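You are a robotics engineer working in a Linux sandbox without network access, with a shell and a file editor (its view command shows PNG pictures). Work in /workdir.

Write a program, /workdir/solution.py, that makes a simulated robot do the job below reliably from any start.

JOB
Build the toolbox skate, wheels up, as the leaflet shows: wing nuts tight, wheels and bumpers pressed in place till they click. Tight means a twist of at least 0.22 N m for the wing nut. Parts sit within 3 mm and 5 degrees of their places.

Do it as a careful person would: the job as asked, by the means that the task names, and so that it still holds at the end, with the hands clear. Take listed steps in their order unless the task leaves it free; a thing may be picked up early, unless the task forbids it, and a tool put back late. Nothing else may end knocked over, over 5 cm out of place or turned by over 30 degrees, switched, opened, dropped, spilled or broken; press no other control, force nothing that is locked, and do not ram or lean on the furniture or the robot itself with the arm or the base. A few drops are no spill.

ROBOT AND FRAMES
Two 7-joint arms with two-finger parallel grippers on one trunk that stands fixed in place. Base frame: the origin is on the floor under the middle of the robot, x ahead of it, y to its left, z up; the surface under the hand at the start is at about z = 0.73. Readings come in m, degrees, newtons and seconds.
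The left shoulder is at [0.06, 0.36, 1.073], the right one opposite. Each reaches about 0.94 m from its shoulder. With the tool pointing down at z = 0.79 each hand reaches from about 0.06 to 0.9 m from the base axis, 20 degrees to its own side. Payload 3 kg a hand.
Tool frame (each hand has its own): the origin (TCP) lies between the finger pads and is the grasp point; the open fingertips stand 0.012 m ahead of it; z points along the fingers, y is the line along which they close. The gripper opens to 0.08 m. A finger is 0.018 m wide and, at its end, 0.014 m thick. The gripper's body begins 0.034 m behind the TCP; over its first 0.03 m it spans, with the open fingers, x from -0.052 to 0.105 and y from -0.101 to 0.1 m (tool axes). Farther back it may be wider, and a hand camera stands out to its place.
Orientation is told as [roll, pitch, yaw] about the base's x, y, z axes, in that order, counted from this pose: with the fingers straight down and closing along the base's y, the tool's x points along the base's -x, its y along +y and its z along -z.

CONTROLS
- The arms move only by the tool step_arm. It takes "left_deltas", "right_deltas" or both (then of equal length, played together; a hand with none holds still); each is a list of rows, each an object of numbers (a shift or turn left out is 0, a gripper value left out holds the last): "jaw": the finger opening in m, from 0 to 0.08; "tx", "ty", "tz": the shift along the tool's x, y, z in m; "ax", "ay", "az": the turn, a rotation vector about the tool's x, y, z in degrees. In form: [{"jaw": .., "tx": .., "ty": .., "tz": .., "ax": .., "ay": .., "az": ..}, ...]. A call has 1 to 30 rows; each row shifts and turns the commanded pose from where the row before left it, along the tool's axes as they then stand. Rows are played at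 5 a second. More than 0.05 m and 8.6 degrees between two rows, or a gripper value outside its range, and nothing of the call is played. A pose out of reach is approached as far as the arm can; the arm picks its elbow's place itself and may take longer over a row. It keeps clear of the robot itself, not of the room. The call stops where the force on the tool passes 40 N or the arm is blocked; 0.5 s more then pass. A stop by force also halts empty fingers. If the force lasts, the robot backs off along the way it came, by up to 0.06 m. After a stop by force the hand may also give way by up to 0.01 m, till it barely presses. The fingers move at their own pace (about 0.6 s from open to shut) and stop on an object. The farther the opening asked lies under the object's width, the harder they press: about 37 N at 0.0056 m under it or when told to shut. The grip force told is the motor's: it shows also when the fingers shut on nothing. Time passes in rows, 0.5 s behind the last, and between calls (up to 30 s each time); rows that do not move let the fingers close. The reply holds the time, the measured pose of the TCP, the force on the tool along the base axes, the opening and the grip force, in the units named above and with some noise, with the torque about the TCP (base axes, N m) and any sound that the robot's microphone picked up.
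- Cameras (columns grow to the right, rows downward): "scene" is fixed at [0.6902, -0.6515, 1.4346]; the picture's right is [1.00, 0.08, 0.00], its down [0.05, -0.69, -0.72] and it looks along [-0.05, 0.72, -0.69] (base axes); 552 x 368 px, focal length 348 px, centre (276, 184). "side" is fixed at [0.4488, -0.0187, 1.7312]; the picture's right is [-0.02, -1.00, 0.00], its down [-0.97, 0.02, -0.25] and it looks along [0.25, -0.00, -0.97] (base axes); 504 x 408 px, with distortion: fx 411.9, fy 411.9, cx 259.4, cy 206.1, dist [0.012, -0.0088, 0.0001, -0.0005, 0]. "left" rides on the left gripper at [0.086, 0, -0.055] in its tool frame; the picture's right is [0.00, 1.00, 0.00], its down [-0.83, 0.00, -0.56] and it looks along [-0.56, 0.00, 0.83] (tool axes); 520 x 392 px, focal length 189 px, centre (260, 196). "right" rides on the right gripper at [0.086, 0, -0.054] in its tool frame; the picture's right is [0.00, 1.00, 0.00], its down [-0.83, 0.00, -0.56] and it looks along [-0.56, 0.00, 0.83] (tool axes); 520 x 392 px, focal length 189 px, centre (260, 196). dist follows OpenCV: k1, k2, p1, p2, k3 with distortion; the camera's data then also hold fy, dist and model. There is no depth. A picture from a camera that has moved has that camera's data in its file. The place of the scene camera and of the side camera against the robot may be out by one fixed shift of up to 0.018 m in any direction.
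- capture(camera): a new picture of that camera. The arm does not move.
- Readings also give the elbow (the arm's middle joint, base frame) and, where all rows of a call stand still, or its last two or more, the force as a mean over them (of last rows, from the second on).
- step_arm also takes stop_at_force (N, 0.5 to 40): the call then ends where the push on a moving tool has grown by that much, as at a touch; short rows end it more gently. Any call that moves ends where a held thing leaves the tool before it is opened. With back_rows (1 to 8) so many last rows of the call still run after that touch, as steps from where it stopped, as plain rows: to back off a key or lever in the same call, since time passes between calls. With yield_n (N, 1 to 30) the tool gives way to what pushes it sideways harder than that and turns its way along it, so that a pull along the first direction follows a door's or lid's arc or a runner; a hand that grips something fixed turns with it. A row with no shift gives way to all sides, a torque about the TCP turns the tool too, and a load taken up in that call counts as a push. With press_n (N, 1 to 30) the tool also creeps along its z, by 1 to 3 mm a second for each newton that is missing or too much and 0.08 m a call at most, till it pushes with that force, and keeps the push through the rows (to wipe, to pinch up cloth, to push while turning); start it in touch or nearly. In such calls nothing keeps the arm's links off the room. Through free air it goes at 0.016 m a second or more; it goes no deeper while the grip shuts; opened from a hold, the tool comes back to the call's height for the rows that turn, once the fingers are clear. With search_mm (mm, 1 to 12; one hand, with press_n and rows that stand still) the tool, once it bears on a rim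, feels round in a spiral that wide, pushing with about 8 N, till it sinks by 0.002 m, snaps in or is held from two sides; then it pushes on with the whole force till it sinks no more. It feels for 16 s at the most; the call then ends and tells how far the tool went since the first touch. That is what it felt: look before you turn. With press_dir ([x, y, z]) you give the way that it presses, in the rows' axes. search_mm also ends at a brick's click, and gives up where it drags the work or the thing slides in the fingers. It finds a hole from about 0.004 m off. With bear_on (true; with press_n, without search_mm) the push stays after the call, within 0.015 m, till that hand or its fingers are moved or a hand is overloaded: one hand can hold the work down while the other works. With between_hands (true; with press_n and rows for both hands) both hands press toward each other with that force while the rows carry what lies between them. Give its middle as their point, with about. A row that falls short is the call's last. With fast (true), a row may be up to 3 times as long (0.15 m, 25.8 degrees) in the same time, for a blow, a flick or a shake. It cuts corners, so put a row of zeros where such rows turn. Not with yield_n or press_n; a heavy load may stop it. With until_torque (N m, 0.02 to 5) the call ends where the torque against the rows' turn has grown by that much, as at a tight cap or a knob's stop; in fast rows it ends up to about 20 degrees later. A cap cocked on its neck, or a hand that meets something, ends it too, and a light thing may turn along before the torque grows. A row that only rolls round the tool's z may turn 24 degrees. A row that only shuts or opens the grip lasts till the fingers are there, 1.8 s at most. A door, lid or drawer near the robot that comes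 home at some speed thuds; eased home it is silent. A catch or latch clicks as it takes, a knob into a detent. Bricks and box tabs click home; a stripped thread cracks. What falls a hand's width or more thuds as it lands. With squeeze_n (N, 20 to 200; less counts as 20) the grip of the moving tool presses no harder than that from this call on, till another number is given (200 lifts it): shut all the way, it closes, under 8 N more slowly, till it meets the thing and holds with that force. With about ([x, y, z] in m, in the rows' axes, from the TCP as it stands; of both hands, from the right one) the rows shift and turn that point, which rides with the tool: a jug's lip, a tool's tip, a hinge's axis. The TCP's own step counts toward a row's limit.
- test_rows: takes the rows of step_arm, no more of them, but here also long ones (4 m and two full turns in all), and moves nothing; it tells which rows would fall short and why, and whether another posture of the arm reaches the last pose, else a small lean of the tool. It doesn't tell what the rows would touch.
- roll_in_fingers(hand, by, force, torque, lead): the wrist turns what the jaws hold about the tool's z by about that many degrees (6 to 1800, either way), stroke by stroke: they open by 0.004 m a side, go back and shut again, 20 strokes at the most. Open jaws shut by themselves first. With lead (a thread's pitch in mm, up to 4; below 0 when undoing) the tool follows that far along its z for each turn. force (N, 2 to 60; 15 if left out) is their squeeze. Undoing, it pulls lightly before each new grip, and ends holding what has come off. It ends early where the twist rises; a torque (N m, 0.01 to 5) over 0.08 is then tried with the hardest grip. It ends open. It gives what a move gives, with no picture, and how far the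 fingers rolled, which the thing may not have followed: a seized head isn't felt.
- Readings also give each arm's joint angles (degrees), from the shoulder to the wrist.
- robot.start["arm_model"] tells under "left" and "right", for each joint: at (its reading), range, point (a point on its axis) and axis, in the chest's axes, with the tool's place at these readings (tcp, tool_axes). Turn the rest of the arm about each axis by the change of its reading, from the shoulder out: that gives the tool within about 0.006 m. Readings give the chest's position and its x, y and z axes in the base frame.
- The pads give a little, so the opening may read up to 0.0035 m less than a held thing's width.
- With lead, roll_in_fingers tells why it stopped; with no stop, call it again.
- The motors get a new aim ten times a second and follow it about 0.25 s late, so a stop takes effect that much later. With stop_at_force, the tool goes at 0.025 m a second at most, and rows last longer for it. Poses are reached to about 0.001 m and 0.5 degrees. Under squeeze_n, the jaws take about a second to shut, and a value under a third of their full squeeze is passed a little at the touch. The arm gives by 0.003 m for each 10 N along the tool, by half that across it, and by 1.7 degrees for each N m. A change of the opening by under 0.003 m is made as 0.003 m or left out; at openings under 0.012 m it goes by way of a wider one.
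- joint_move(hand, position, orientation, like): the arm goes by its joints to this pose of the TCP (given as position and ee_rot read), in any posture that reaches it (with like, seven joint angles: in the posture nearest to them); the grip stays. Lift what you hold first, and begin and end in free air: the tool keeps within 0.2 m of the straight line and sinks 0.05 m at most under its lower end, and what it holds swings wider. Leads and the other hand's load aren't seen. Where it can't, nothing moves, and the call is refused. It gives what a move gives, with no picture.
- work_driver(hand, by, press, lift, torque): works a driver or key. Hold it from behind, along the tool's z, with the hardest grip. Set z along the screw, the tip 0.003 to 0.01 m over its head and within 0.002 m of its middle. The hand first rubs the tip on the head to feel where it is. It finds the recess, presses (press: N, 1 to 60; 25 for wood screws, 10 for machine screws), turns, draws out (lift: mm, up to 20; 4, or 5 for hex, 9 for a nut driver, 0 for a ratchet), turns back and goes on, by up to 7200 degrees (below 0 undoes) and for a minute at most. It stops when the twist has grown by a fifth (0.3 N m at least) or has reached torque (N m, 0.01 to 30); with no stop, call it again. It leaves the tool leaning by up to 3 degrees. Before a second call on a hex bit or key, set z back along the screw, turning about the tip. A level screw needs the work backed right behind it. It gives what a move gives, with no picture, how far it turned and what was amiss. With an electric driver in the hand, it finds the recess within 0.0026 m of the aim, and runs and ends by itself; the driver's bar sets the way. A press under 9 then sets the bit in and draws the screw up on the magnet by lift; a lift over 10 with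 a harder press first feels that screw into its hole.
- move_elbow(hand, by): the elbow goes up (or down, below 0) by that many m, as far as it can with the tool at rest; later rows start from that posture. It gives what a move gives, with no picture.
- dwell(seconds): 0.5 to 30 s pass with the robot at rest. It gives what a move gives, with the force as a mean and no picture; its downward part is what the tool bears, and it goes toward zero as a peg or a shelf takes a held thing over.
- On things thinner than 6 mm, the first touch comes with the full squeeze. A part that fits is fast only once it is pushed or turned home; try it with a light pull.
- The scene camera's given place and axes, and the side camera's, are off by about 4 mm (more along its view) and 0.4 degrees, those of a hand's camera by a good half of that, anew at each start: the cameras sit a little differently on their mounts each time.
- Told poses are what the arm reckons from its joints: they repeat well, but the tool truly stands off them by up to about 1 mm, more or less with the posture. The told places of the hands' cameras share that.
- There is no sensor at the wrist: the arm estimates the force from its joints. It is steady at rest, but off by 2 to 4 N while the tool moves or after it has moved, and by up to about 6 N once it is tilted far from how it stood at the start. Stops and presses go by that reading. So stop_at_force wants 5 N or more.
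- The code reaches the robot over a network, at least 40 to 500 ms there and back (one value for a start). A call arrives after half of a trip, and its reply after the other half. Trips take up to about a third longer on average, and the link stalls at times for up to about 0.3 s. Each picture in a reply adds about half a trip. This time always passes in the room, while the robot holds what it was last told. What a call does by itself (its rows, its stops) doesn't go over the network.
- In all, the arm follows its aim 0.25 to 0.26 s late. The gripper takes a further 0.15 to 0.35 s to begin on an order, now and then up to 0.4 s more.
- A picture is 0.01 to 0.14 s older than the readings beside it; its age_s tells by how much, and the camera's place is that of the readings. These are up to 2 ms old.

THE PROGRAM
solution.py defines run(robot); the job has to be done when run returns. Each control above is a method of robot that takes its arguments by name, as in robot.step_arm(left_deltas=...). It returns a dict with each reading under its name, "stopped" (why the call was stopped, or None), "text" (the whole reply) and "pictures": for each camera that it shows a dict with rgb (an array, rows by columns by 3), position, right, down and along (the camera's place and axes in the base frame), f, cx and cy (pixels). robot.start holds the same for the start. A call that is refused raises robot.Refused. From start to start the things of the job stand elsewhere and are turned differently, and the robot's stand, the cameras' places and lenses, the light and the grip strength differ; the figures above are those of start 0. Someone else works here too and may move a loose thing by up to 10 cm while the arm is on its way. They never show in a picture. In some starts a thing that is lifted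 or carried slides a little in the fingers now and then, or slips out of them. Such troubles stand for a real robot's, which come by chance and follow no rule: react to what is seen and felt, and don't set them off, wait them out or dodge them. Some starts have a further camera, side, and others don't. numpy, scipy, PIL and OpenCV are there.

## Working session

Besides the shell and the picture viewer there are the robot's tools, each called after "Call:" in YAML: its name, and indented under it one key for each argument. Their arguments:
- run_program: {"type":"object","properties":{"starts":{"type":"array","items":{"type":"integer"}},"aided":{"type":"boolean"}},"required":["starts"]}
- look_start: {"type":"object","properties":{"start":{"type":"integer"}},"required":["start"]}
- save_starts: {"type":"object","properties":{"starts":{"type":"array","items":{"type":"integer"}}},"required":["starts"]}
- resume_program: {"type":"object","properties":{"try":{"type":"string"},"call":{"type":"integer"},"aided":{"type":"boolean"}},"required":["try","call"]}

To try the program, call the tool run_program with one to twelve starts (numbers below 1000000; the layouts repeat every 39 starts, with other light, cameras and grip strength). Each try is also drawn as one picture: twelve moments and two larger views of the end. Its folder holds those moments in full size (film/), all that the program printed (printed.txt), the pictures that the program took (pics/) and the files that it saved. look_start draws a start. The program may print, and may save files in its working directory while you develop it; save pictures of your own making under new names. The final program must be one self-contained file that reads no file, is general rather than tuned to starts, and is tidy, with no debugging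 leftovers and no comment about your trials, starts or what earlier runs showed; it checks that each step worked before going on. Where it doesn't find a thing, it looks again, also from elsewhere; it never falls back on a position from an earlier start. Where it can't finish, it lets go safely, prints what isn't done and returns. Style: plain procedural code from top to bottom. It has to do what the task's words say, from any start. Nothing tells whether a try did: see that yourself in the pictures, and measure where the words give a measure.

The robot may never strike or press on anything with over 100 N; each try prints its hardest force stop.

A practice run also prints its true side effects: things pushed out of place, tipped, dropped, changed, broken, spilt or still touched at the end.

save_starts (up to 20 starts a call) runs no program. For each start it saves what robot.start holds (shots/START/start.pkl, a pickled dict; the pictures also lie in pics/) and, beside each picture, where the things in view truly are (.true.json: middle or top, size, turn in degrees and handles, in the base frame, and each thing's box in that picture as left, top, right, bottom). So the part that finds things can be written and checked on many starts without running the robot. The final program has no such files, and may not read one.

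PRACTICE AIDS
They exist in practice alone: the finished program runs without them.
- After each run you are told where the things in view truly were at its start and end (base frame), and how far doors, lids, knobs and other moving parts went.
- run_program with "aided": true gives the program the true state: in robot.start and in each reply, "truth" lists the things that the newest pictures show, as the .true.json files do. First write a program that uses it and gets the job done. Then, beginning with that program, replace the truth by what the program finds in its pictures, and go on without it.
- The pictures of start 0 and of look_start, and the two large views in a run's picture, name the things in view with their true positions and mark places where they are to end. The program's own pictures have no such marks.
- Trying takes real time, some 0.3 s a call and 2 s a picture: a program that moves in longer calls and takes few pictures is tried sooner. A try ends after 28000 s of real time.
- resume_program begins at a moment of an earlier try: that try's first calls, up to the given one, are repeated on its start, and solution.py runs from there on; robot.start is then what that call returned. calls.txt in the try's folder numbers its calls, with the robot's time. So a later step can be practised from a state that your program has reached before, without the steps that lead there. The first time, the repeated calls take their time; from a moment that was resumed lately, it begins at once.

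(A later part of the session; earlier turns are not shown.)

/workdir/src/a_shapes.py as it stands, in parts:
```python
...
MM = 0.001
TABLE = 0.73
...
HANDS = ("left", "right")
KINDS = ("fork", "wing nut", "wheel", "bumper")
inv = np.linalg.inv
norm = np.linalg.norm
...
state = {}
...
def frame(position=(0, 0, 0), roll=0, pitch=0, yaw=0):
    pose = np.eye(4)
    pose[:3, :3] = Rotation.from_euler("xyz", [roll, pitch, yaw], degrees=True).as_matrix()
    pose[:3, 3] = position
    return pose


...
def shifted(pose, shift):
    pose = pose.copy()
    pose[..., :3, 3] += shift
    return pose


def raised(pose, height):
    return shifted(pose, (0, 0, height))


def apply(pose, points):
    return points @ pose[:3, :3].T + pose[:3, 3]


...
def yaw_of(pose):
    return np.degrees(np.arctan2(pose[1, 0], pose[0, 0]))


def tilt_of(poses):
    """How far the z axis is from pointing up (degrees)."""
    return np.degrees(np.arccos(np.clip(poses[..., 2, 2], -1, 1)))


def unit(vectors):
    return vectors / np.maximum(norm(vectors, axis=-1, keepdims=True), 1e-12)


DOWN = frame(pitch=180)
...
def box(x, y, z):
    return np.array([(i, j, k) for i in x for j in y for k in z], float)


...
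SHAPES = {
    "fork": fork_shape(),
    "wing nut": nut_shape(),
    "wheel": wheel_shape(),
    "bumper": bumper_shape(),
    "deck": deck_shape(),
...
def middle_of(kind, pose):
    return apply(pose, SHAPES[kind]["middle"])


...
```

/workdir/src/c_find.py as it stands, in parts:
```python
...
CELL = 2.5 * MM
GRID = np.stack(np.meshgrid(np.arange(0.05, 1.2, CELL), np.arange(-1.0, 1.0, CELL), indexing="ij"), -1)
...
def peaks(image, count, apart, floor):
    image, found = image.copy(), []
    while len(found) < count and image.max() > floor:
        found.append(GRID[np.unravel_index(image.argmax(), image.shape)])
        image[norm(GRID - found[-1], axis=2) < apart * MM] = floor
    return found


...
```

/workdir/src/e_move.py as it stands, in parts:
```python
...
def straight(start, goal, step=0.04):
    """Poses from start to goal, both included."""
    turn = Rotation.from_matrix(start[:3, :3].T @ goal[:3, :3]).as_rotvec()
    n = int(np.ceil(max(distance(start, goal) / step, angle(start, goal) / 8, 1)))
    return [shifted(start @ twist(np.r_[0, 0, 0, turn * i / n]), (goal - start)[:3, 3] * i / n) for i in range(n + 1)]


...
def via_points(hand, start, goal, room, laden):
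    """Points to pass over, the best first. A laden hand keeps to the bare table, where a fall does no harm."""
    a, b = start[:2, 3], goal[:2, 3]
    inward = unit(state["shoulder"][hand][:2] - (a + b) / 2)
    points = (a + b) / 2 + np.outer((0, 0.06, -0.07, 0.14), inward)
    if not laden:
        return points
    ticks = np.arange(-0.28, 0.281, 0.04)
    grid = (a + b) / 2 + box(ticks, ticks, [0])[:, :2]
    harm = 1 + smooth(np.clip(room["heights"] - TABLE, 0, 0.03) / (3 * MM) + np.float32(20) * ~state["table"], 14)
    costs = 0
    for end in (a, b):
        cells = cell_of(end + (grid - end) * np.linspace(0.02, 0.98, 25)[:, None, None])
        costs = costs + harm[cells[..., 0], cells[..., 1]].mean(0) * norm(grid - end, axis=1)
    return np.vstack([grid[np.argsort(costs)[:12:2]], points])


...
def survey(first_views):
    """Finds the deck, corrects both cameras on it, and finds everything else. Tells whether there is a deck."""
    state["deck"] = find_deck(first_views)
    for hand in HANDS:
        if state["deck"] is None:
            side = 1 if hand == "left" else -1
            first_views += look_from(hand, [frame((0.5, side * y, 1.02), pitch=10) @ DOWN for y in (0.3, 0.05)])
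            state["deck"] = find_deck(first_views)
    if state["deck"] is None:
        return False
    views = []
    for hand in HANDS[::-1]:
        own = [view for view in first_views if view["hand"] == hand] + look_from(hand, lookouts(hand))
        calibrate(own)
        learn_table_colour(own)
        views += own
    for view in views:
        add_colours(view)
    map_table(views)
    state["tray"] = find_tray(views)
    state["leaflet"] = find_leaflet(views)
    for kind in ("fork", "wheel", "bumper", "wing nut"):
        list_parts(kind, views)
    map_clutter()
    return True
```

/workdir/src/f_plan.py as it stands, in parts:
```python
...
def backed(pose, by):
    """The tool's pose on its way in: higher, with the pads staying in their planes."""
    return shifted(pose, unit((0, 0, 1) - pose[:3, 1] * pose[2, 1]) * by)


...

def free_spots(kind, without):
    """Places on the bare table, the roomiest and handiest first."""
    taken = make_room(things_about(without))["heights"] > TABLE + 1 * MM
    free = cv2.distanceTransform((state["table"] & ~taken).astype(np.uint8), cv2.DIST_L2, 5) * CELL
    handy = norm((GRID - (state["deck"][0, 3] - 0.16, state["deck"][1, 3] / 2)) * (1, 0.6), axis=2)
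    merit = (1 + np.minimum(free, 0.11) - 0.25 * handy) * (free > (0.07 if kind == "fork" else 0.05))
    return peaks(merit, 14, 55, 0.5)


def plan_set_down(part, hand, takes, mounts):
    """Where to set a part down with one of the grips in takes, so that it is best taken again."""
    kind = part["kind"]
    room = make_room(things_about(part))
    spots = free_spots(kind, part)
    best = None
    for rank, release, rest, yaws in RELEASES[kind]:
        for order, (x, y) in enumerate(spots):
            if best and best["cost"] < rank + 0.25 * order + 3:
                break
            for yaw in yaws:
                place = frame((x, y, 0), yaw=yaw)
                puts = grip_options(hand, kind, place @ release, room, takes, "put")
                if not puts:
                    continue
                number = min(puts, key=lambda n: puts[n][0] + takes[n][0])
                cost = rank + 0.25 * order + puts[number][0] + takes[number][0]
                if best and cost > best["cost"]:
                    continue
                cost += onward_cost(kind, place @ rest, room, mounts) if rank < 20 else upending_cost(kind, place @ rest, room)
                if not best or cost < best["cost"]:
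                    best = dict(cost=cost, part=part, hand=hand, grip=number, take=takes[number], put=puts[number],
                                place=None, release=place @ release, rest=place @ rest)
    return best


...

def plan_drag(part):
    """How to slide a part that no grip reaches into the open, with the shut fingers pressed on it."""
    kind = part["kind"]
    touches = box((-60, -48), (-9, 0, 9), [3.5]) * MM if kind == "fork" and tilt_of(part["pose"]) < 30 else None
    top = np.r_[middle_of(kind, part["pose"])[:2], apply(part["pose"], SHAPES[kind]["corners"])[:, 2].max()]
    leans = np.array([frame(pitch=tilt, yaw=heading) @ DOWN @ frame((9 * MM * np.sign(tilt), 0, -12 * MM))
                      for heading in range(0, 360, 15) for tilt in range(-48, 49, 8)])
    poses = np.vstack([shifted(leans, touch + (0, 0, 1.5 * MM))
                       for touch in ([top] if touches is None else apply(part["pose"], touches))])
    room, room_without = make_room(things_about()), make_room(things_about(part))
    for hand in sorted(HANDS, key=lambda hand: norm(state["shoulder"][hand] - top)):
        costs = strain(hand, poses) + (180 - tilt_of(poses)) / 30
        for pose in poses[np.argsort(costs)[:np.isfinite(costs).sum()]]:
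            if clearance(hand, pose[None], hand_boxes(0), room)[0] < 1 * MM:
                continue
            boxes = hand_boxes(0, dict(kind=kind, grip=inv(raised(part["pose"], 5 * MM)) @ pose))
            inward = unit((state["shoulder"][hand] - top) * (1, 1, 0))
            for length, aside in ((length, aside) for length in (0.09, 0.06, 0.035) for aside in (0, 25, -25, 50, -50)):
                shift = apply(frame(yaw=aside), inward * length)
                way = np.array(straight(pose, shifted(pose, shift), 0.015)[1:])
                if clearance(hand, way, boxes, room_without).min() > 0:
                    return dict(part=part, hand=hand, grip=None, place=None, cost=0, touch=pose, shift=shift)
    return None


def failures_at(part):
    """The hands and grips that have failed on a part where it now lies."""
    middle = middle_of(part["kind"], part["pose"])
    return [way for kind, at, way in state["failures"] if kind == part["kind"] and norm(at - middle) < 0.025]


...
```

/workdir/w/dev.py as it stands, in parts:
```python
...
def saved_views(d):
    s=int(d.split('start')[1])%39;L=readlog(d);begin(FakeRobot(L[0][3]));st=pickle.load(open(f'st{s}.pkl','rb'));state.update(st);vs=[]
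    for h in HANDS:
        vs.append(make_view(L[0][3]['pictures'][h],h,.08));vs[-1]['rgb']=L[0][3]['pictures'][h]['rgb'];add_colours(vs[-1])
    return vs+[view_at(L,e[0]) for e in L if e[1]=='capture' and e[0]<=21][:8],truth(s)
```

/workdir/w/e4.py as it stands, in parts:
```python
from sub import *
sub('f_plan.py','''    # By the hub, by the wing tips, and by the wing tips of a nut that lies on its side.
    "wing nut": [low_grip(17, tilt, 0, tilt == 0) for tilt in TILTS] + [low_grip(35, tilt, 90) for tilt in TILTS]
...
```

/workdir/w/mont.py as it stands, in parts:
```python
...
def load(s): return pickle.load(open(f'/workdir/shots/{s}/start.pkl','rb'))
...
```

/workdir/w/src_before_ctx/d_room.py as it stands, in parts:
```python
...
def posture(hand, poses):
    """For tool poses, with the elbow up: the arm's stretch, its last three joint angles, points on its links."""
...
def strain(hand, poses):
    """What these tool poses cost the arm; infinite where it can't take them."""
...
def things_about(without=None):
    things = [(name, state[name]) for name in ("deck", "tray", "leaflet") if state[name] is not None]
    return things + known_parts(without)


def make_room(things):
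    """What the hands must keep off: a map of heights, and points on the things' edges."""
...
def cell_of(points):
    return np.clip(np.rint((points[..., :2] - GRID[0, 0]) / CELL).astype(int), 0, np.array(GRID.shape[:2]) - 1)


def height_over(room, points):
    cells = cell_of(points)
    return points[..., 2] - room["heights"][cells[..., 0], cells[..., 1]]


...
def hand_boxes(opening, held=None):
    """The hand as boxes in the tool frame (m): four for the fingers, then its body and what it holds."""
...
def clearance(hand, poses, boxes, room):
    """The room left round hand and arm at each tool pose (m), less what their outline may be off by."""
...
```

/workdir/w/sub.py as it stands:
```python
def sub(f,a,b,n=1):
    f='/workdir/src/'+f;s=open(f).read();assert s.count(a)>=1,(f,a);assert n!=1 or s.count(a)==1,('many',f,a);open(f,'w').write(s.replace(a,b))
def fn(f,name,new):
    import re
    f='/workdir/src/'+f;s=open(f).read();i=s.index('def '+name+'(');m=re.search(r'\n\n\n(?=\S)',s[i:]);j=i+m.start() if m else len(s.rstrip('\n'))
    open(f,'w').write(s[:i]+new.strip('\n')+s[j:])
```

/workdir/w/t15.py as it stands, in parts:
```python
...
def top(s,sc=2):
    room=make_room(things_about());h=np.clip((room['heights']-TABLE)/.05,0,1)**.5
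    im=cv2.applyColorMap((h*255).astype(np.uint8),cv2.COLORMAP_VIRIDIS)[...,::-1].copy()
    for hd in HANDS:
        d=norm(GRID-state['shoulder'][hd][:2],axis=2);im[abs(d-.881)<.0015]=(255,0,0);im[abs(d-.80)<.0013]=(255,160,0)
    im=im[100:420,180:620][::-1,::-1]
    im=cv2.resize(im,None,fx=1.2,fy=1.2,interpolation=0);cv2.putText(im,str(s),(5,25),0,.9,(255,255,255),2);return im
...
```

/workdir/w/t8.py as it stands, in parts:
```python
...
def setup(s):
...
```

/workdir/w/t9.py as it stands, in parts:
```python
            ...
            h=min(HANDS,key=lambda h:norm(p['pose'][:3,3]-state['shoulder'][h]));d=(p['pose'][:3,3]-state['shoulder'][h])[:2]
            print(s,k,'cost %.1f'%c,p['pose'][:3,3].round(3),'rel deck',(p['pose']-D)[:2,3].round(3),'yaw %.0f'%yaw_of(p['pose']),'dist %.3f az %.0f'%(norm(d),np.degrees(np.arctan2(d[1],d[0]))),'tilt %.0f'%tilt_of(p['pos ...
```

View /workdir/w/m.png

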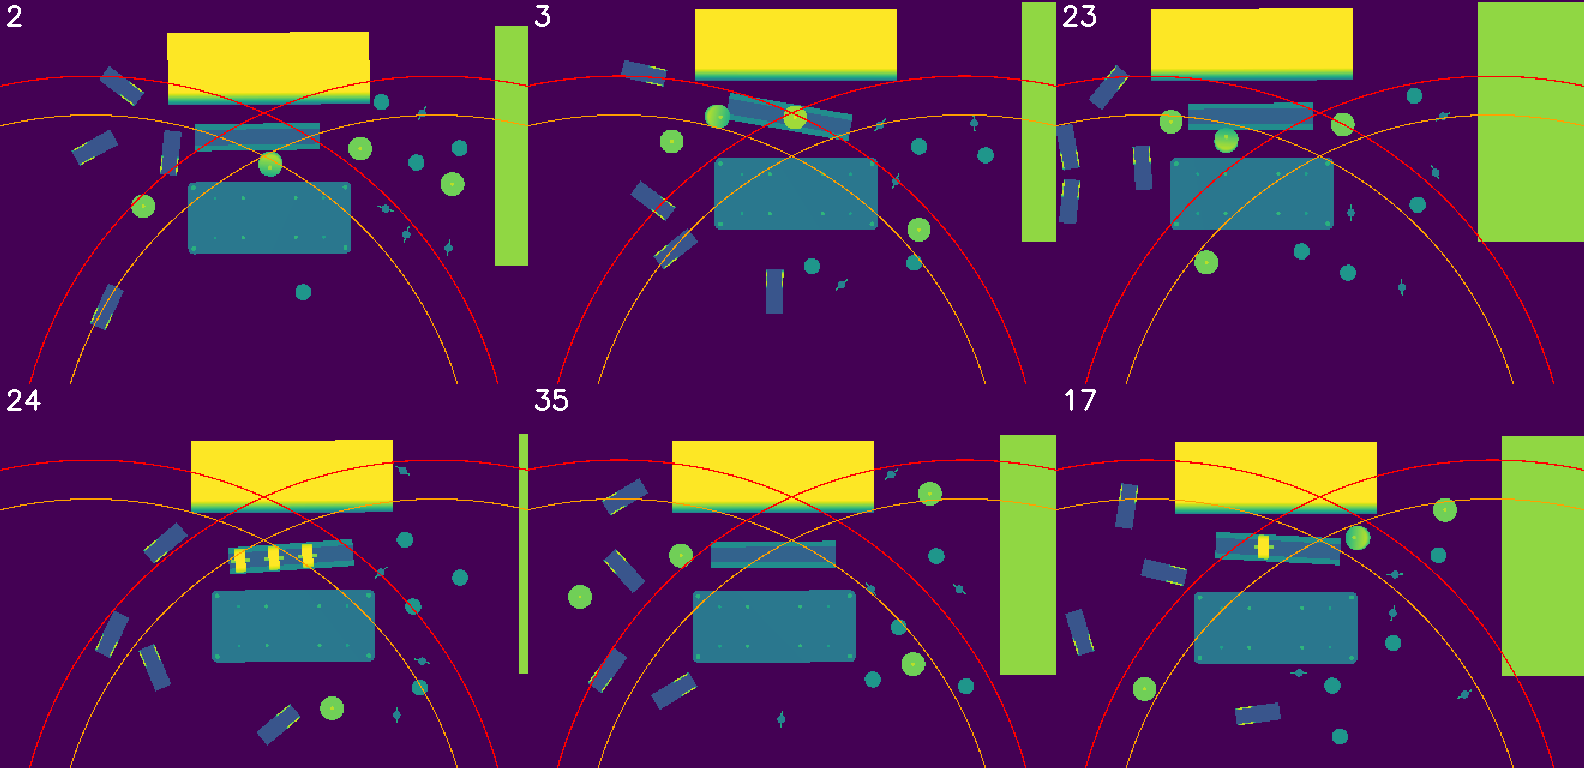

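```bash
cd /workdir/w; cat t8a.txt t8b.txt | cut -c1-200 | grep -E "^(1[89]|3[6-8]) "; pkill -f t8.py; cat > t16.py <<'E'
__name__='x';exec(open('t8.py').read())
import itertools
def real(s):
    setup(s);st=pickle.load(open(f'st{s}.pkl','rb'))
    for k in ('deck','tray','leaflet','clutter','table'): state[k]=st[k]
def P(centre,closing,askew,lean,tilt,back): return frame(np.array(centre)*MM,yaw=closing+askew)@frame(roll=lean)@frame(pitch=tilt)@DOWN@frame((0,0,-back*MM))
for s,k in ((2,'fork'),(3,'fork'),(23,'fork'),(24,'wing nut'),(35,'wing nut')):
    real(s);part=max((p for p in state['loose'] if p['kind']==k),key=lambda p:p['pose'][0,3]);h='left' if k=='fork' else 'right'
    state['loose']=[p for p in state['loose'] if KINDS.index(p['kind'])>=KINDS.index(k)]
    room=make_room(things_about(part));C=[]
    if k=='fork': fam=[((0,0,24),c,36,40) for c in (0,180)]+[((0,y,24),c,35,36 if y==0 else 4) for y in (0,16.4,-16.4) for c in (90,-90)]
    else: fam=[((0,0,z),c,17,17) for c in (0,180) for z in (12,16)]+[((0,0,z),c,35,6) for c in (90,-90) for z in (16,)]
    for (ce,cl,w,dp),a,l,t,b in itertools.product(fam,(0,15,-15,30,-30,45,-45),(0,10,-10,20,-20),range(-56,57,8),(0,4,8,12)):
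        span=(w*np.cos(np.radians(a))+dp*abs(np.sin(np.radians(a))))+20*abs(np.sin(np.radians(l)))
        C.append(((ce,cl,a,l,t,b),part['pose']@P(ce,cl,a,l,t,b),span))
    T=np.array([c[1] for c in C]);S=strain(h,T);str_=posture(h,T)[0];ok=[]
    for i in np.where(np.isfinite(S))[0]:
        g=clearance(h,T[i][None],hand_boxes((C[i][2]+9)*MM),room)[0]
        if g>.0005: ok.append((S[i]+max(.005-g,0)/.0025+abs(C[i][0][2])/30+abs(C[i][0][3])/10+C[i][0][5]/8,C[i][0],round(str_[i],4),round(g*1000,1)))
    print(s,part['pose'][:3,3],round(yaw_of(part['pose'])),'leaflet',state['leaflet'][:3,3],len(C),np.isfinite(S).sum(),len(ok))
    for o in sorted(ok)[:12]: print('   %.1f'%o[0],*o[1:])
E
python3 t16.py
```

```text
18 L0 L1 L3 L2 | R_ R1 R3 L0 R2 | L1 L^ R3 R^ R2 L^ L0 | L0 L2 L1 R3 70s
19 L0 L2 L1 L3 | L0 L2 R1 L_ L3 | R^ L3 L^ L1 R^ R2 R^ R0 | R1 L3 R2 R0 79s
36 L0 L2 L3 R1 | R3 L1 L2 R_ L0 | R^ L3 L^ R2 R^ L0 R^ R1 | R1 L0 L3 R2 59s
2 [0.9044 0.2752 0.73  ] -127 leaflet [0.8648 0.006  0.7366] 16800 2606 879
   1.1 ((0, -16.4, 24), 90, 15, 0, -24, 0) 0.6935 10.2
   1.2 ((0, -16.4, 24), -90, 0, 0, 40, 0) 0.6893 18.3
   1.5 ((0, -16.4, 24), 90, 15, 0, -24, 4) 0.6911 10.2
   1.6 ((0, -16.4, 24), -90, 0, 0, 40, 4) 0.687 21.1
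   1.6 ((0, -16.4, 24), 90, 30, 0, -24, 0) 0.6903 10.7
   1.6 ((0, -16.4, 24), -90, 30, 0, 24, 0) 0.6903 10.7
   1.7 ((0, -16.4, 24), -90, 0, 0, 48, 0) 0.6913 6.7
   1.7 ((0, -16.4, 24), -90, -15, 0, 40, 0) 0.6994 19.6
   1.7 ((0, 0, 24), 90, 15, 0, -32, 0) 0.6954 7.6
   1.9 ((0, -16.4, 24), 90, 15, 0, -24, 8) 0.6888 10.2
   1.9 ((0, -16.4, 24), -90, -15, 0, 48, 0) 0.6975 6.7
   2.0 ((0, 0, 24), 90, 0, 0, -32, 0) 0.7033 3.5
3 [0.9412 0.2827 0.73  ] -103 leaflet [ 0.932  -0.0377  0.7368] 16800 467 192
   2.8 ((0, -16.4, 24), 90, 0, 0, -32, 0) 0.7107 11.1
   3.0 ((0, -16.4, 24), 90, 0, 0, -32, 4) 0.7078 14.5
   3.1 ((0, -16.4, 24), 90, 0, 0, -32, 8) 0.705 17.9
   3.3 ((0, -16.4, 24), -90, 15, 0, 32, 0) 0.7105 23.4
   3.4 ((0, -16.4, 24), 90, 0, 0, -32, 12) 0.7021 20.5
   3.5 ((0, -16.4, 24), -90, 15, 0, 32, 4) 0.7076 23.4
   3.6 ((0, -16.4, 24), -90, 15, 0, 32, 8) 0.7047 23.6
   3.7 ((0, -16.4, 24), -90, 0, 0, 32, 0) 0.7107 20.0
   3.7 ((0, -16.4, 24), 90, -15, 0, -32, 0) 0.7159 11.1
   3.7 ((0, -16.4, 24), -90, 0, -10, 32, 0) 0.7089 12.1
   3.7 ((0, -16.4, 24), 90, 0, 10, -32, 0) 0.7089 8.7
   3.8 ((0, -16.4, 24), 90, -15, 0, -32, 4) 0.7134 14.5
23 [0.9372 0.4226 0.73  ] -39 leaflet [0.9305 0.1253 0.7359] 16800 456 155
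   4.3 ((0, -16.4, 24), -90, -45, 0, 32, 0) 0.71 12.0
   4.4 ((0, -16.4, 24), -90, -45, 0, 32, 4) 0.7071 15.7
   4.6 ((0, -16.4, 24), -90, -30, 0, 40, 12) 0.7015 8.5
   4.6 ((0, -16.4, 24), -90, -45, 0, 32, 8) 0.7042 19.1
   4.7 ((0, -16.4, 24), -90, -30, 0, 40, 8) 0.7038 3.9
   4.8 ((0, -16.4, 24), -90, -45, 0, 32, 12) 0.7012 22.6
   4.9 ((0, -16.4, 24), 90, -45, 0, -32, 0) 0.71 3.4
   5.0 ((0, 0, 24), 0, 15, 0, -40, 12) 0.7138 6.4
   5.1 ((0, -16.4, 24), -90, -30, 10, 32, 8) 0.7023 7.4
   5.1 ((0, -16.4, 24), 90, -30, -10, -32, 8) 0.7023 7.4
   5.2 ((0, -16.4, 24), -90, -30, 10, 32, 4) 0.7053 4.2
   5.2 ((0, -16.4, 24), 90, -30, -10, -32, 4) 0.7053 4.2
24 [ 0.919 -0.29   0.73 ] -123 leaflet [ 0.8355 -0.0385  0.7348] 12600 925 0
35 [ 0.911 -0.207  0.73 ] -52 leaflet [0.8103 0.0443 0.7364] 12600 836 0
```

```bash
cd /workdir/w; cat > t17.py <<'E'
exec(open('t16.py').read().split('for s,k in')[0])
for s,k in ((24,'wing nut'),(35,'wing nut')):
    real(s);part=max((p for p in state['loose'] if p['kind']==k),key=lambda p:p['pose'][0,3]);h='right'
    state['loose']=[p for p in state['loose'] if KINDS.index(p['kind'])>KINDS.index(k)]+[part]
    room=make_room(things_about(part));c=part['pose'][:3,3]
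    print(s,c,yaw_of(part['pose']),'in leaflet frame',apply(inv(frame(state['leaflet'][:3,3],yaw=yaw_of(state['leaflet']))),c),'dist',norm((c-state['shoulder'][h])[:2]),'bearing',np.degrees(np.arctan2(*(c-state['shoulder'][h])[1::-1])))
    O=list(itertools.product(range(0,360,10),range(-30,31,5),range(-56,57,8)))
    R=np.array([frame(yaw=y)@frame(roll=l)@frame(pitch=t)@DOWN for y,l,t in O])
    for z,near in ((14,0),(18,0),(22,0),(18,8),(22,8),(26,8),(22,16)):
        inward=unit((state['shoulder'][h]-c)*(1,1,0))
        T=shifted(R,c+(0,0,z*MM)+inward*near*MM);S=strain(h,T);I=np.where(np.isfinite(S))[0]
        g=clearance(h,T[I],hand_boxes(.026),room);o=np.argsort(-g)[:5]
        print(' z',z,'near',near,len(I),(g>.0005).sum(),[(O[I[j]],round(g[j]*1000,1),round(posture(h,T[I[j]][None])[0][0],3)) for j in o])
E
python3 t17.py | sed 's/np.float64//g;s/np.float32//g'
```

```text
24 [ 0.919 -0.29   0.73 ] -123.00000000000001 in leaflet frame [ 0.0813 -0.2522 -0.0048] dist 0.86194710394548 bearing 4.658205033430938
 z 14 near 0 496 0 [((230, 15, 56), (-156.6), (0.713)), ((50, -15, -56), (-156.6), (0.713)), ((50, -10, -56), (-163.5), (0.714)), ((230, 10, 56), (-163.5), (0.714)), ((30, -10, -24), (-165.7), (0.716))]
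 z 18 near 0 553 0 [((50, -15, -56), (-136.6), (0.711)), ((230, 15, 56), (-136.6), (0.711)), ((50, -10, -56), (-143.5), (0.712)), ((40, -10, -56), (-143.5), (0.716)), ((230, 10, 56), (-143.5), (0.712))]
 z 22 near 0 599 0 [((50, -15, -56), (-116.6), (0.71)), ((230, 15, 56), (-116.6), (0.71)), ((230, 10, 56), (-123.5), (0.711)), ((40, -10, -56), (-123.5), (0.715)), ((50, -10, -56), (-123.5), (0.711))]
 z 18 near 8 836 0 [((30, -30, -24), (-84.8), (0.702)), ((30, -25, -24), (-90.6), (0.701)), ((40, -30, -16), (-91.7), (0.704)), ((30, -20, -24), (-97.1), (0.701)), ((40, -25, -16), (-98.6), (0.706))]
 z 22 near 8 869 0 [((30, -25, -24), (-76.9), (0.7)), ((30, -20, -24), (-77.9), (0.7)), ((20, -10, -32), (-80.3), (0.695)), ((40, -30, -16), (-80.5), (0.703)), ((30, -30, -24), (-80.8), (0.701))]
 z 26 near 8 905 0 [((20, -10, -32), (-60.3), (0.694)), ((20, -15, -24), (-63.4), (0.704)), ((290, 30, 0), (-64.5), (0.702)), ((90, -30, 0), (-64.5), (0.699)), ((280, 30, 0), (-64.5), (0.699))]
 z 22 near 16 1085 0 [((30, -30, -24), (-64.1), (0.695)), ((340, 30, -24), (-70.3), (0.695)), ((160, -30, 24), (-70.3), (0.695)), ((20, -10, -40), (-70.5), (0.714)), ((170, -10, 40), (-70.5), (0.712))]
35 [ 0.911 -0.207  0.73 ] -52.0 in leaflet frame [ 0.0945 -0.2537 -0.0064] dist 0.8644298988350646 bearing 10.188056814445341
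 z 14 near 0 394 0 [((70, -25, -16), (-141.0), (0.713)), ((340, 15, -24), (-153.3), (0.715)), ((160, -15, 24), (-153.3), (0.715)), ((350, 15, -24), (-157.1), (0.716)), ((210, 15, 24), (-157.1), (0.716))]
 z 18 near 0 455 0 [((70, -25, -16), (-121.0), (0.712)), ((350, 15, -24), (-137.1), (0.715)), ((170, -15, 24), (-137.1), (0.715)), ((30, -15, -24), (-137.1), (0.715)), ((170, -10, 32), (-147.3), (0.707))]
 z 22 near 0 510 0 [((70, -25, -16), (-101.0), (0.711)), ((260, 25, 8), (-101.4), (0.716)), ((80, -25, -8), (-104.3), (0.716)), ((30, -15, -24), (-117.1), (0.714)), ((350, 15, -24), (-124.1), (0.714))]
 z 18 near 8 751 0 [((50, -25, -24), (-90.6), (0.698)), ((40, -25, -24), (-90.6), (0.701)), ((60, -30, -16), (-91.7), (0.7)), ((50, -30, -16), (-91.7), (0.704)), ((40, -20, -24), (-97.1), (0.703))]
 z 22 near 8 785 0 [((50, -25, -24), (-70.6), (0.697)), ((60, -30, -16), (-71.7), (0.699)), ((50, -20, -24), (-77.1), (0.701)), ((60, -25, -16), (-78.6), (0.703)), ((30, -10, -32), (-80.3), (0.698))]
 z 26 near 8 836 0 [((30, -10, -32), (-60.3), (0.697)), ((30, 0, -40), (-62.0), (0.701)), ((60, -30, -16), (-62.9), (0.698)), ((50, -25, -24), (-63.3), (0.696)), ((60, -25, -16), (-63.4), (0.702))]
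 z 22 near 16 1027 0 [((190, -10, 24), (-50.8), (0.706)), ((10, 10, -24), (-50.8), (0.706)), ((10, 5, -24), (-55.1), (0.704)), ((190, -5, 24), (-55.1), (0.704)), ((220, 5, 56), (-55.6), (0.705))]
```

```bash
cd /workdir/w; python3 - <<'E'
s=open('t16.py').read()
s=s.replace("state[k]=st[k]\n","state[k]=st[k]\n    for p in state['loose']: state['clutter']&=norm(GRID-middle_of(p['kind'],p['pose'])[:2],axis=2)>.045\n")
s=s.replace("((2,'fork'),(3,'fork'),(23,'fork'),(24,'wing nut'),(35,'wing nut'))","((24,'wing nut'),(35,'wing nut'))")
open('t16.py','w').write(s)
E
python3 t16.py; python3 t17.py | sed 's/np.float64//g;s/np.float32//g'
```

```text
24 [ 0.919 -0.29   0.73 ] -123 leaflet [ 0.8355 -0.0385  0.7348] 12600 925 21
   4.1 ((0, 0, 16), 0, -15, 0, 48, 8) 0.7083 5.8
   4.3 ((0, 0, 16), 0, -15, 0, 48, 12) 0.706 9.2
   4.4 ((0, 0, 12), 0, -15, 0, 48, 12) 0.707 7.6
   4.7 ((0, 0, 12), 0, -15, 0, 48, 8) 0.7093 3.8
   4.9 ((0, 0, 16), 0, -15, 0, 40, 12) 0.7083 4.3
   5.0 ((0, 0, 16), 180, 0, -10, -32, 8) 0.7148 7.2
   5.1 ((0, 0, 16), 0, -15, 0, 48, 4) 0.7106 2.0
   5.2 ((0, 0, 16), 180, 0, -10, -32, 12) 0.7126 10.4
   5.2 ((0, 0, 16), 180, 0, -20, -32, 12) 0.7011 5.3
   5.3 ((0, 0, 12), 180, 0, -10, -32, 12) 0.7135 6.7
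   5.4 ((0, 0, 16), 0, 0, 10, 48, 12) 0.7105 6.0
   5.6 ((0, 0, 16), 0, 0, 10, 48, 8) 0.7126 4.0
35 [ 0.911 -0.207  0.73 ] -52 leaflet [0.8103 0.0443 0.7364] 12600 836 0
24 [ 0.919 -0.29   0.73 ] -123.00000000000001 in leaflet frame [ 0.0813 -0.2522 -0.0048] dist 0.86194710394548 bearing 4.658205033430938
 z 14 near 0 496 0 [((220, 0, 48), (-3.6), (0.713)), ((220, 0, 56), (-7.1), (0.713)), ((220, 0, 40), (-7.6), (0.714)), ((220, -5, 56), (-12.4), (0.714)), ((230, 5, 56), (-12.4), (0.716))]
 z 18 near 0 553 1 [((230, 5, 48), (4.5), (0.715)), ((220, -5, 48), (-0.4), (0.714)), ((220, 0, 48), (-2.4), (0.712)), ((220, 0, 56), (-3.1), (0.712)), ((220, 5, 48), (-4.5), (0.711))]
 z 22 near 0 599 3 [((230, 5, 48), (3.0), (0.714)), ((60, -15, -32), (2.9), (0.714)), ((220, 0, 56), (0.9), (0.711)), ((220, -5, 48), (0.4), (0.713)), ((220, -5, 56), (-0.6), (0.711))]
 z 18 near 8 836 7 [((230, 0, 48), (6.1), (0.712)), ((220, -5, 48), (4.6), (0.708)), ((230, 5, 48), (4.2), (0.709)), ((220, 0, 48), (2.5), (0.706)), ((50, -5, -32), (1.9), (0.713))]
 z 22 near 8 869 21 [((230, 0, 48), (10.1), (0.711)), ((230, -5, 48), (8.6), (0.716)), ((220, -10, 48), (7.2), (0.71)), ((60, -10, -32), (6.7), (0.713)), ((220, -5, 48), (6.4), (0.707))]
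 z 26 near 8 905 42 [((230, -5, 48), (12.6), (0.715)), ((60, -10, -32), (10.7), (0.712)), ((230, 0, 48), (10.1), (0.71)), ((70, -15, -32), (9.5), (0.714)), ((220, -10, 48), (9.0), (0.709))]
 z 22 near 16 1085 41 [((230, -5, 40), (10.7), (0.714)), ((220, 0, 48), (10.1), (0.699)), ((230, 0, 48), (10.1), (0.705)), ((50, 0, -32), (9.1), (0.712)), ((220, -10, 40), (9.1), (0.709))]
35 [ 0.911 -0.207  0.73 ] -52.0 in leaflet frame [ 0.0945 -0.2537 -0.0064] dist 0.8644298988350646 bearing 10.188056814445341
 z 14 near 0 394 0 [((220, 0, 48), (-11.4), (0.714)), ((220, -5, 48), (-16.1), (0.714)), ((220, -5, 56), (-19.2), (0.715)), ((220, 0, 40), (-19.2), (0.713)), ((40, -5, -32), (-19.6), (0.714))]
 z 18 near 0 455 0 [((220, 0, 48), (-10.2), (0.713)), ((220, -5, 48), (-13.1), (0.713)), ((210, -10, 48), (-14.4), (0.715)), ((220, 0, 40), (-15.2), (0.712)), ((240, 15, 56), (-15.9), (0.715))]
 z 22 near 0 510 0 [((220, 0, 48), (-8.8), (0.712)), ((220, 0, 56), (-10.1), (0.715)), ((220, -5, 48), (-10.2), (0.712)), ((220, 0, 40), (-11.2), (0.711)), ((210, -15, 56), (-12.4), (0.715))]
 z 18 near 8 751 0 [((40, 0, -40), (-8.8), (0.706)), ((40, 5, -32), (-9.3), (0.716)), ((210, -10, 48), (-9.7), (0.709)), ((40, 5, -40), (-10.0), (0.709)), ((40, -5, -40), (-10.0), (0.704))]
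 z 22 near 8 785 0 [((80, -20, -16), (-4.6), (0.713)), ((60, -15, -24), (-6.4), (0.709)), ((40, 0, -40), (-6.4), (0.705)), ((110, -25, -8), (-6.6), (0.716)), ((40, 5, -40), (-7.3), (0.708))]
 z 26 near 8 836 3 [((100, -25, -16), (5.3), (0.714)), ((110, -25, -8), (2.8), (0.715)), ((90, -25, -16), (2.4), (0.708)), ((110, -30, -8), (-0.4), (0.707)), ((100, -30, -8), (-0.4), (0.703))]
 z 22 near 16 1027 0 [((80, -15, -16), (0.1), (0.715)), ((220, 0, 48), (-0.6), (0.702)), ((220, 5, 48), (-1.1), (0.708)), ((220, 0, 40), (-1.9), (0.699)), ((80, -20, -16), (-2.0), (0.706))]
```

```bash
cd /workdir/src; PYTHONPATH=/workdir/w python3 - <<'E'
from sub import *
fn('f_plan.py','free_spots','''
def elbow_room(room):
    """For each cell, how far it is from all things and from the table's edge."""
    free = state["table"] & (room["heights"] < TABLE + 1 * MM)
    return cv2.distanceTransform(free.astype(np.uint8), cv2.DIST_L2, 5) * CELL


def free_spots(kind, room):
    """Places on the bare table, the roomiest and handiest first."""
    free = elbow_room(room)
    handy = norm((GRID - (state["deck"][0, 3] - 0.16, state["deck"][1, 3] / 2)) * (1, 0.6), axis=2)
    merit = (1 + np.minimum(free, 0.11) - 0.25 * handy) * (free > (0.07 if kind == "fork" else 0.05))
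    return peaks(merit, 14, 55, 0.5)
''')
sub('f_plan.py','spots = free_spots(kind, part)','spots = free_spots(kind, room)')
fn('f_plan.py','plan_drag','''
# Points by which a part can be pinched in any direction (mm).
PINCH_POINTS = {"fork": box([0], (-16.4, 16.4), (22, 28)), "wing nut": np.array([(0, 0, 6), (14, 0, 14), (-14, 0, 14)]),
                "wheel": box([0], [0], (-16, -6, 6, 16)), "bumper": box([0], [0], (-3, 3))}


def rate_pinches(hand, part, room, values):
    """Costs, tool poses and openings of pinches, each given as tilt, lean, heading, and the place
    between the jaws (mm) and the number of its pinch point."""
    kind = part["kind"]
    poses = np.tile(np.eye(4), (len(values), 1, 1))
    poses[:, :3, :3] = Rotation.from_euler("yxz", values[:, :3], degrees=True).as_matrix() @ DOWN[:3, :3]
    points = apply(part["pose"], PINCH_POINTS[kind][values[:, 6].astype(int)] * MM)
    poses[:, :3, 3] = points - (poses[:, :3, :3] @ values[:, 3:6, None])[..., 0] * MM
    x, y, z = values[:, 3:6].T
    closing = poses[:, :3, 1] @ part["pose"][:3, :3]
    askew = 4 * abs(closing[:, 0] * closing[:, 1]) * (kind in ("fork", "wing nut"))
    costs = (strain(hand, poses) + (180 - tilt_of(poses)) / 30 + abs(values[:, 1]) / 10 + askew
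             + (x / 5) ** 2 + abs(y) / 10 + (np.maximum(z - 2, 0) / 5) ** 2)
    costs[(abs(x) > 7) | (z > 9.5) | (z < -6) | (abs(values[:, 1]) > 27) | (tilt_of(poses) < 120)] = np.inf
    edges = apply(part["pose"], SHAPES[kind]["samples"][:, :3])
    openings = np.zeros(len(values))
    for i in np.flatnonzero(np.isfinite(costs)):
        local = apply(inv(poses[i]), edges)
        swept = (abs(local[:, 0]) < 13 * MM) & (local[:, 2] < 16 * MM)
        openings[i] = 2 * abs(local[swept, 1]).max(initial=0) + 9 * MM
        gap = clearance(hand, poses[i][None], hand_boxes(openings[i]), room)[0]
        gap = min(gap, 0.08 + 5 * MM - 2 * openings[i] + 0.08, -28 * MM - local[:, 2].min() + 56 * MM * (local[:, 2].min() > -28 * MM))
        costs[i] += max(5 * MM - gap, 0) / (2.5 * MM) + 100 * (gap < -1 * MM or openings[i] > 0.08)
    return costs, poses, openings


def pinches(hand, part, room):
    """Ways to pinch a part where it lies, if only by a corner, found by a random search: (tool pose, opening)."""
    chance = np.random.default_rng(len(state["failures"]))
    low, high = np.array([(-56, -25, 0, -6, -22, -4, 0), (56, 25, 360, 6, 22, 9, len(PINCH_POINTS[part["kind"]]))])
    values = chance.uniform(low, high, (2500, 7))
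    for spread in np.linspace(0.12, 0.02, 9):
        best = values[np.argsort(rate_pinches(hand, part, room, values)[0])[:25]]
        near = np.repeat(best, 12, axis=0) + chance.normal(size=(300, 7)) * spread * (110, 50, 110, 12, 44, 13, 0)
        values = np.vstack([best, near])
    costs, poses, openings = rate_pinches(hand, part, room, values)
    return [(poses[i], openings[i]) for i in np.argsort(costs)[:40:8] if costs[i] < 100]


def plan_drag(part):
    """How to pinch a part that no grip suits, and slide it into the open."""
    room = make_room(things_about(part))
    free = elbow_room(room)
    middle = middle_of(part["kind"], part["pose"])
    edges = apply(raised(part["pose"], 3 * MM), SHAPES[part["kind"]]["samples"][::3, :3])
    for hand in sorted(HANDS, key=lambda hand: norm(state["shoulder"][hand] - middle)):
        inward = unit((state["shoulder"][hand] - middle) * (1, 1, 0))
        shifts = [apply(frame(yaw=aside), inward * length) for length in (0.04, 0.07, 0.1) for aside in range(-100, 101, 20)]
        shifts.sort(key=lambda shift: -min(free[tuple(cell_of(middle + shift))], 0.07) - 0.4 * shift @ inward)
        for pose, opening in pinches(hand, part, room):
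            for shift in shifts:
                way = np.array(straight(raised(pose, 1.5 * MM), shifted(raised(pose, 1.5 * MM), shift), 0.01)[1:])
                if (all(height_over(room, edges + (at - pose)[:3, 3]).min() > 0 for at in way)
                        and np.isfinite(strain(hand, way)).all() and clearance(hand, way, hand_boxes(opening), room).min() > -1 * MM):
                    return dict(part=part, hand=hand, grip=None, place=None, cost=0, take=(0, pose, opening), shift=shift)
    return None
''')
sub('f_plan.py','''        gap = min(gap, 0.08 + 5 * MM - 2 * openings[i] + 0.08, -28 * MM - local[:, 2].min() + 56 * MM * (local[:, 2].min() > -28 * MM))
''','''        gap = min(gap, local[:, 2].min() + 32 * MM)
''')
E
cd ../w; cat > t18.py <<'E'
exec(open('t16.py').read().split('for s,k in')[0])
for s,k in ((2,'fork'),(3,'fork'),(23,'fork'),(24,'wing nut'),(35,'wing nut'),(17,'wheel'),(27,'bumper')):
    real(s);parts=[p for p in state['loose'] if p['kind']==k]
    part=max(parts,key=lambda p:p['pose'][0,3]) if s!=17 else min(parts,key=lambda p:abs(p['pose'][1,3]+.13))
    state['loose']=[p for p in state['loose'] if KINDS.index(p['kind'])>KINDS.index(k)]+[part]
    for kk in KINDS[:KINDS.index(k)]: state['mounted'][kk]=[0,1,2,3]
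    for rep in range(2):
        state['failures']=[0]*rep
        t0=time.time();p=plan_drag(part)
        if p is None: print(s,'NONE',time.time()-t0);continue
        _,T,op=p['take'];h=p['hand'];room=make_room(things_about(part));loc=inv(part['pose'])@T
        print(s,k,h,'tcp in part',(loc[:3,3]*1000).round(),'closing',loc[:3,1].round(2),'tilt %.0f'%(180-tilt_of(T)),'open %.0f'%(op*1000),'gap %.1f'%(1000*clearance(h,T[None],hand_boxes(op),room)[0]),'stretch %.3f'%posture(h,T[None])[0][0],p['shift'].round(3),way(h,backed(T,.05),op),'%.0fs'%(time.time()-t0))
E
python3 t18.py
```

```text
2 fork left tcp in part [ -0. -17.  31.] closing [-1.   -0.   -0.01] tilt 29 open 46 gap 23.1 stretch 0.693 [-0.1    0.007  0.   ]  4s
2 fork left tcp in part [  1. -18.  29.] closing [-1. -0. -0.] tilt 29 open 47 gap 20.8 stretch 0.692 [-0.1    0.007  0.   ]  4s
3 fork left tcp in part [  0. -19.  30.] closing [-1. -0. -0.] tilt 35 open 46 gap 13.0 stretch 0.704 [-0.005  0.04   0.   ]  3s
3 fork left tcp in part [ -0. -18.  30.] closing [-1.   -0.01  0.  ] tilt 36 open 46 gap 10.6 stretch 0.703 [-0.005  0.04   0.   ]  3s
23 fork left tcp in part [ -3. -16.  32.] closing [-0.02  0.99  0.16] tilt 38 open 80 gap 8.9 stretch 0.711 [-0.1   -0.009  0.   ]  3s
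23 fork left tcp in part [ -2. -15.  29.] closing [-0.2   0.98  0.02] tilt 37 open 79 gap 7.0 stretch 0.714 [-0.1   -0.009  0.   ]  3s
24 wing nut right tcp in part [16. -1. 16.] closing [0.26 0.97 0.  ] tilt 43 open 31 gap 6.1 stretch 0.706 [-0.071 -0.07   0.   ]  3s
24 wing nut right tcp in part [17. -1. 17.] closing [0.23 0.97 0.02] tilt 42 open 31 gap 7.9 stretch 0.707 [-0.071 -0.07   0.   ]  3s
35 NONE 3.4166135787963867
35 NONE 3.1173038482666016
17 wheel right tcp in part [ 0.  0. 18.] closing [-0.63 -0.71  0.3 ] tilt 4 open 71 gap 10.1 stretch 0.682 [-0.075 -0.066  0.   ]  8s
17 wheel right tcp in part [-1.  0. 14.] closing [-0.9  -0.03  0.44] tilt 5 open 75 gap 6.9 stretch 0.682 [-0.075 -0.066  0.   ]  7s
27 bumper right tcp in part [-5.  3.  9.] closing [-0.16  0.99  0.01] tilt 31 open 51 gap 4.7 stretch 0.716 [-0.1 -0.   0. ]  2s
27 bumper right tcp in part [-6.  7. 10.] closing [-0.16  0.99 -0.01] tilt 32 open 60 gap 4.8 stretch 0.712 [-0.1 -0.   0. ]  2s
```

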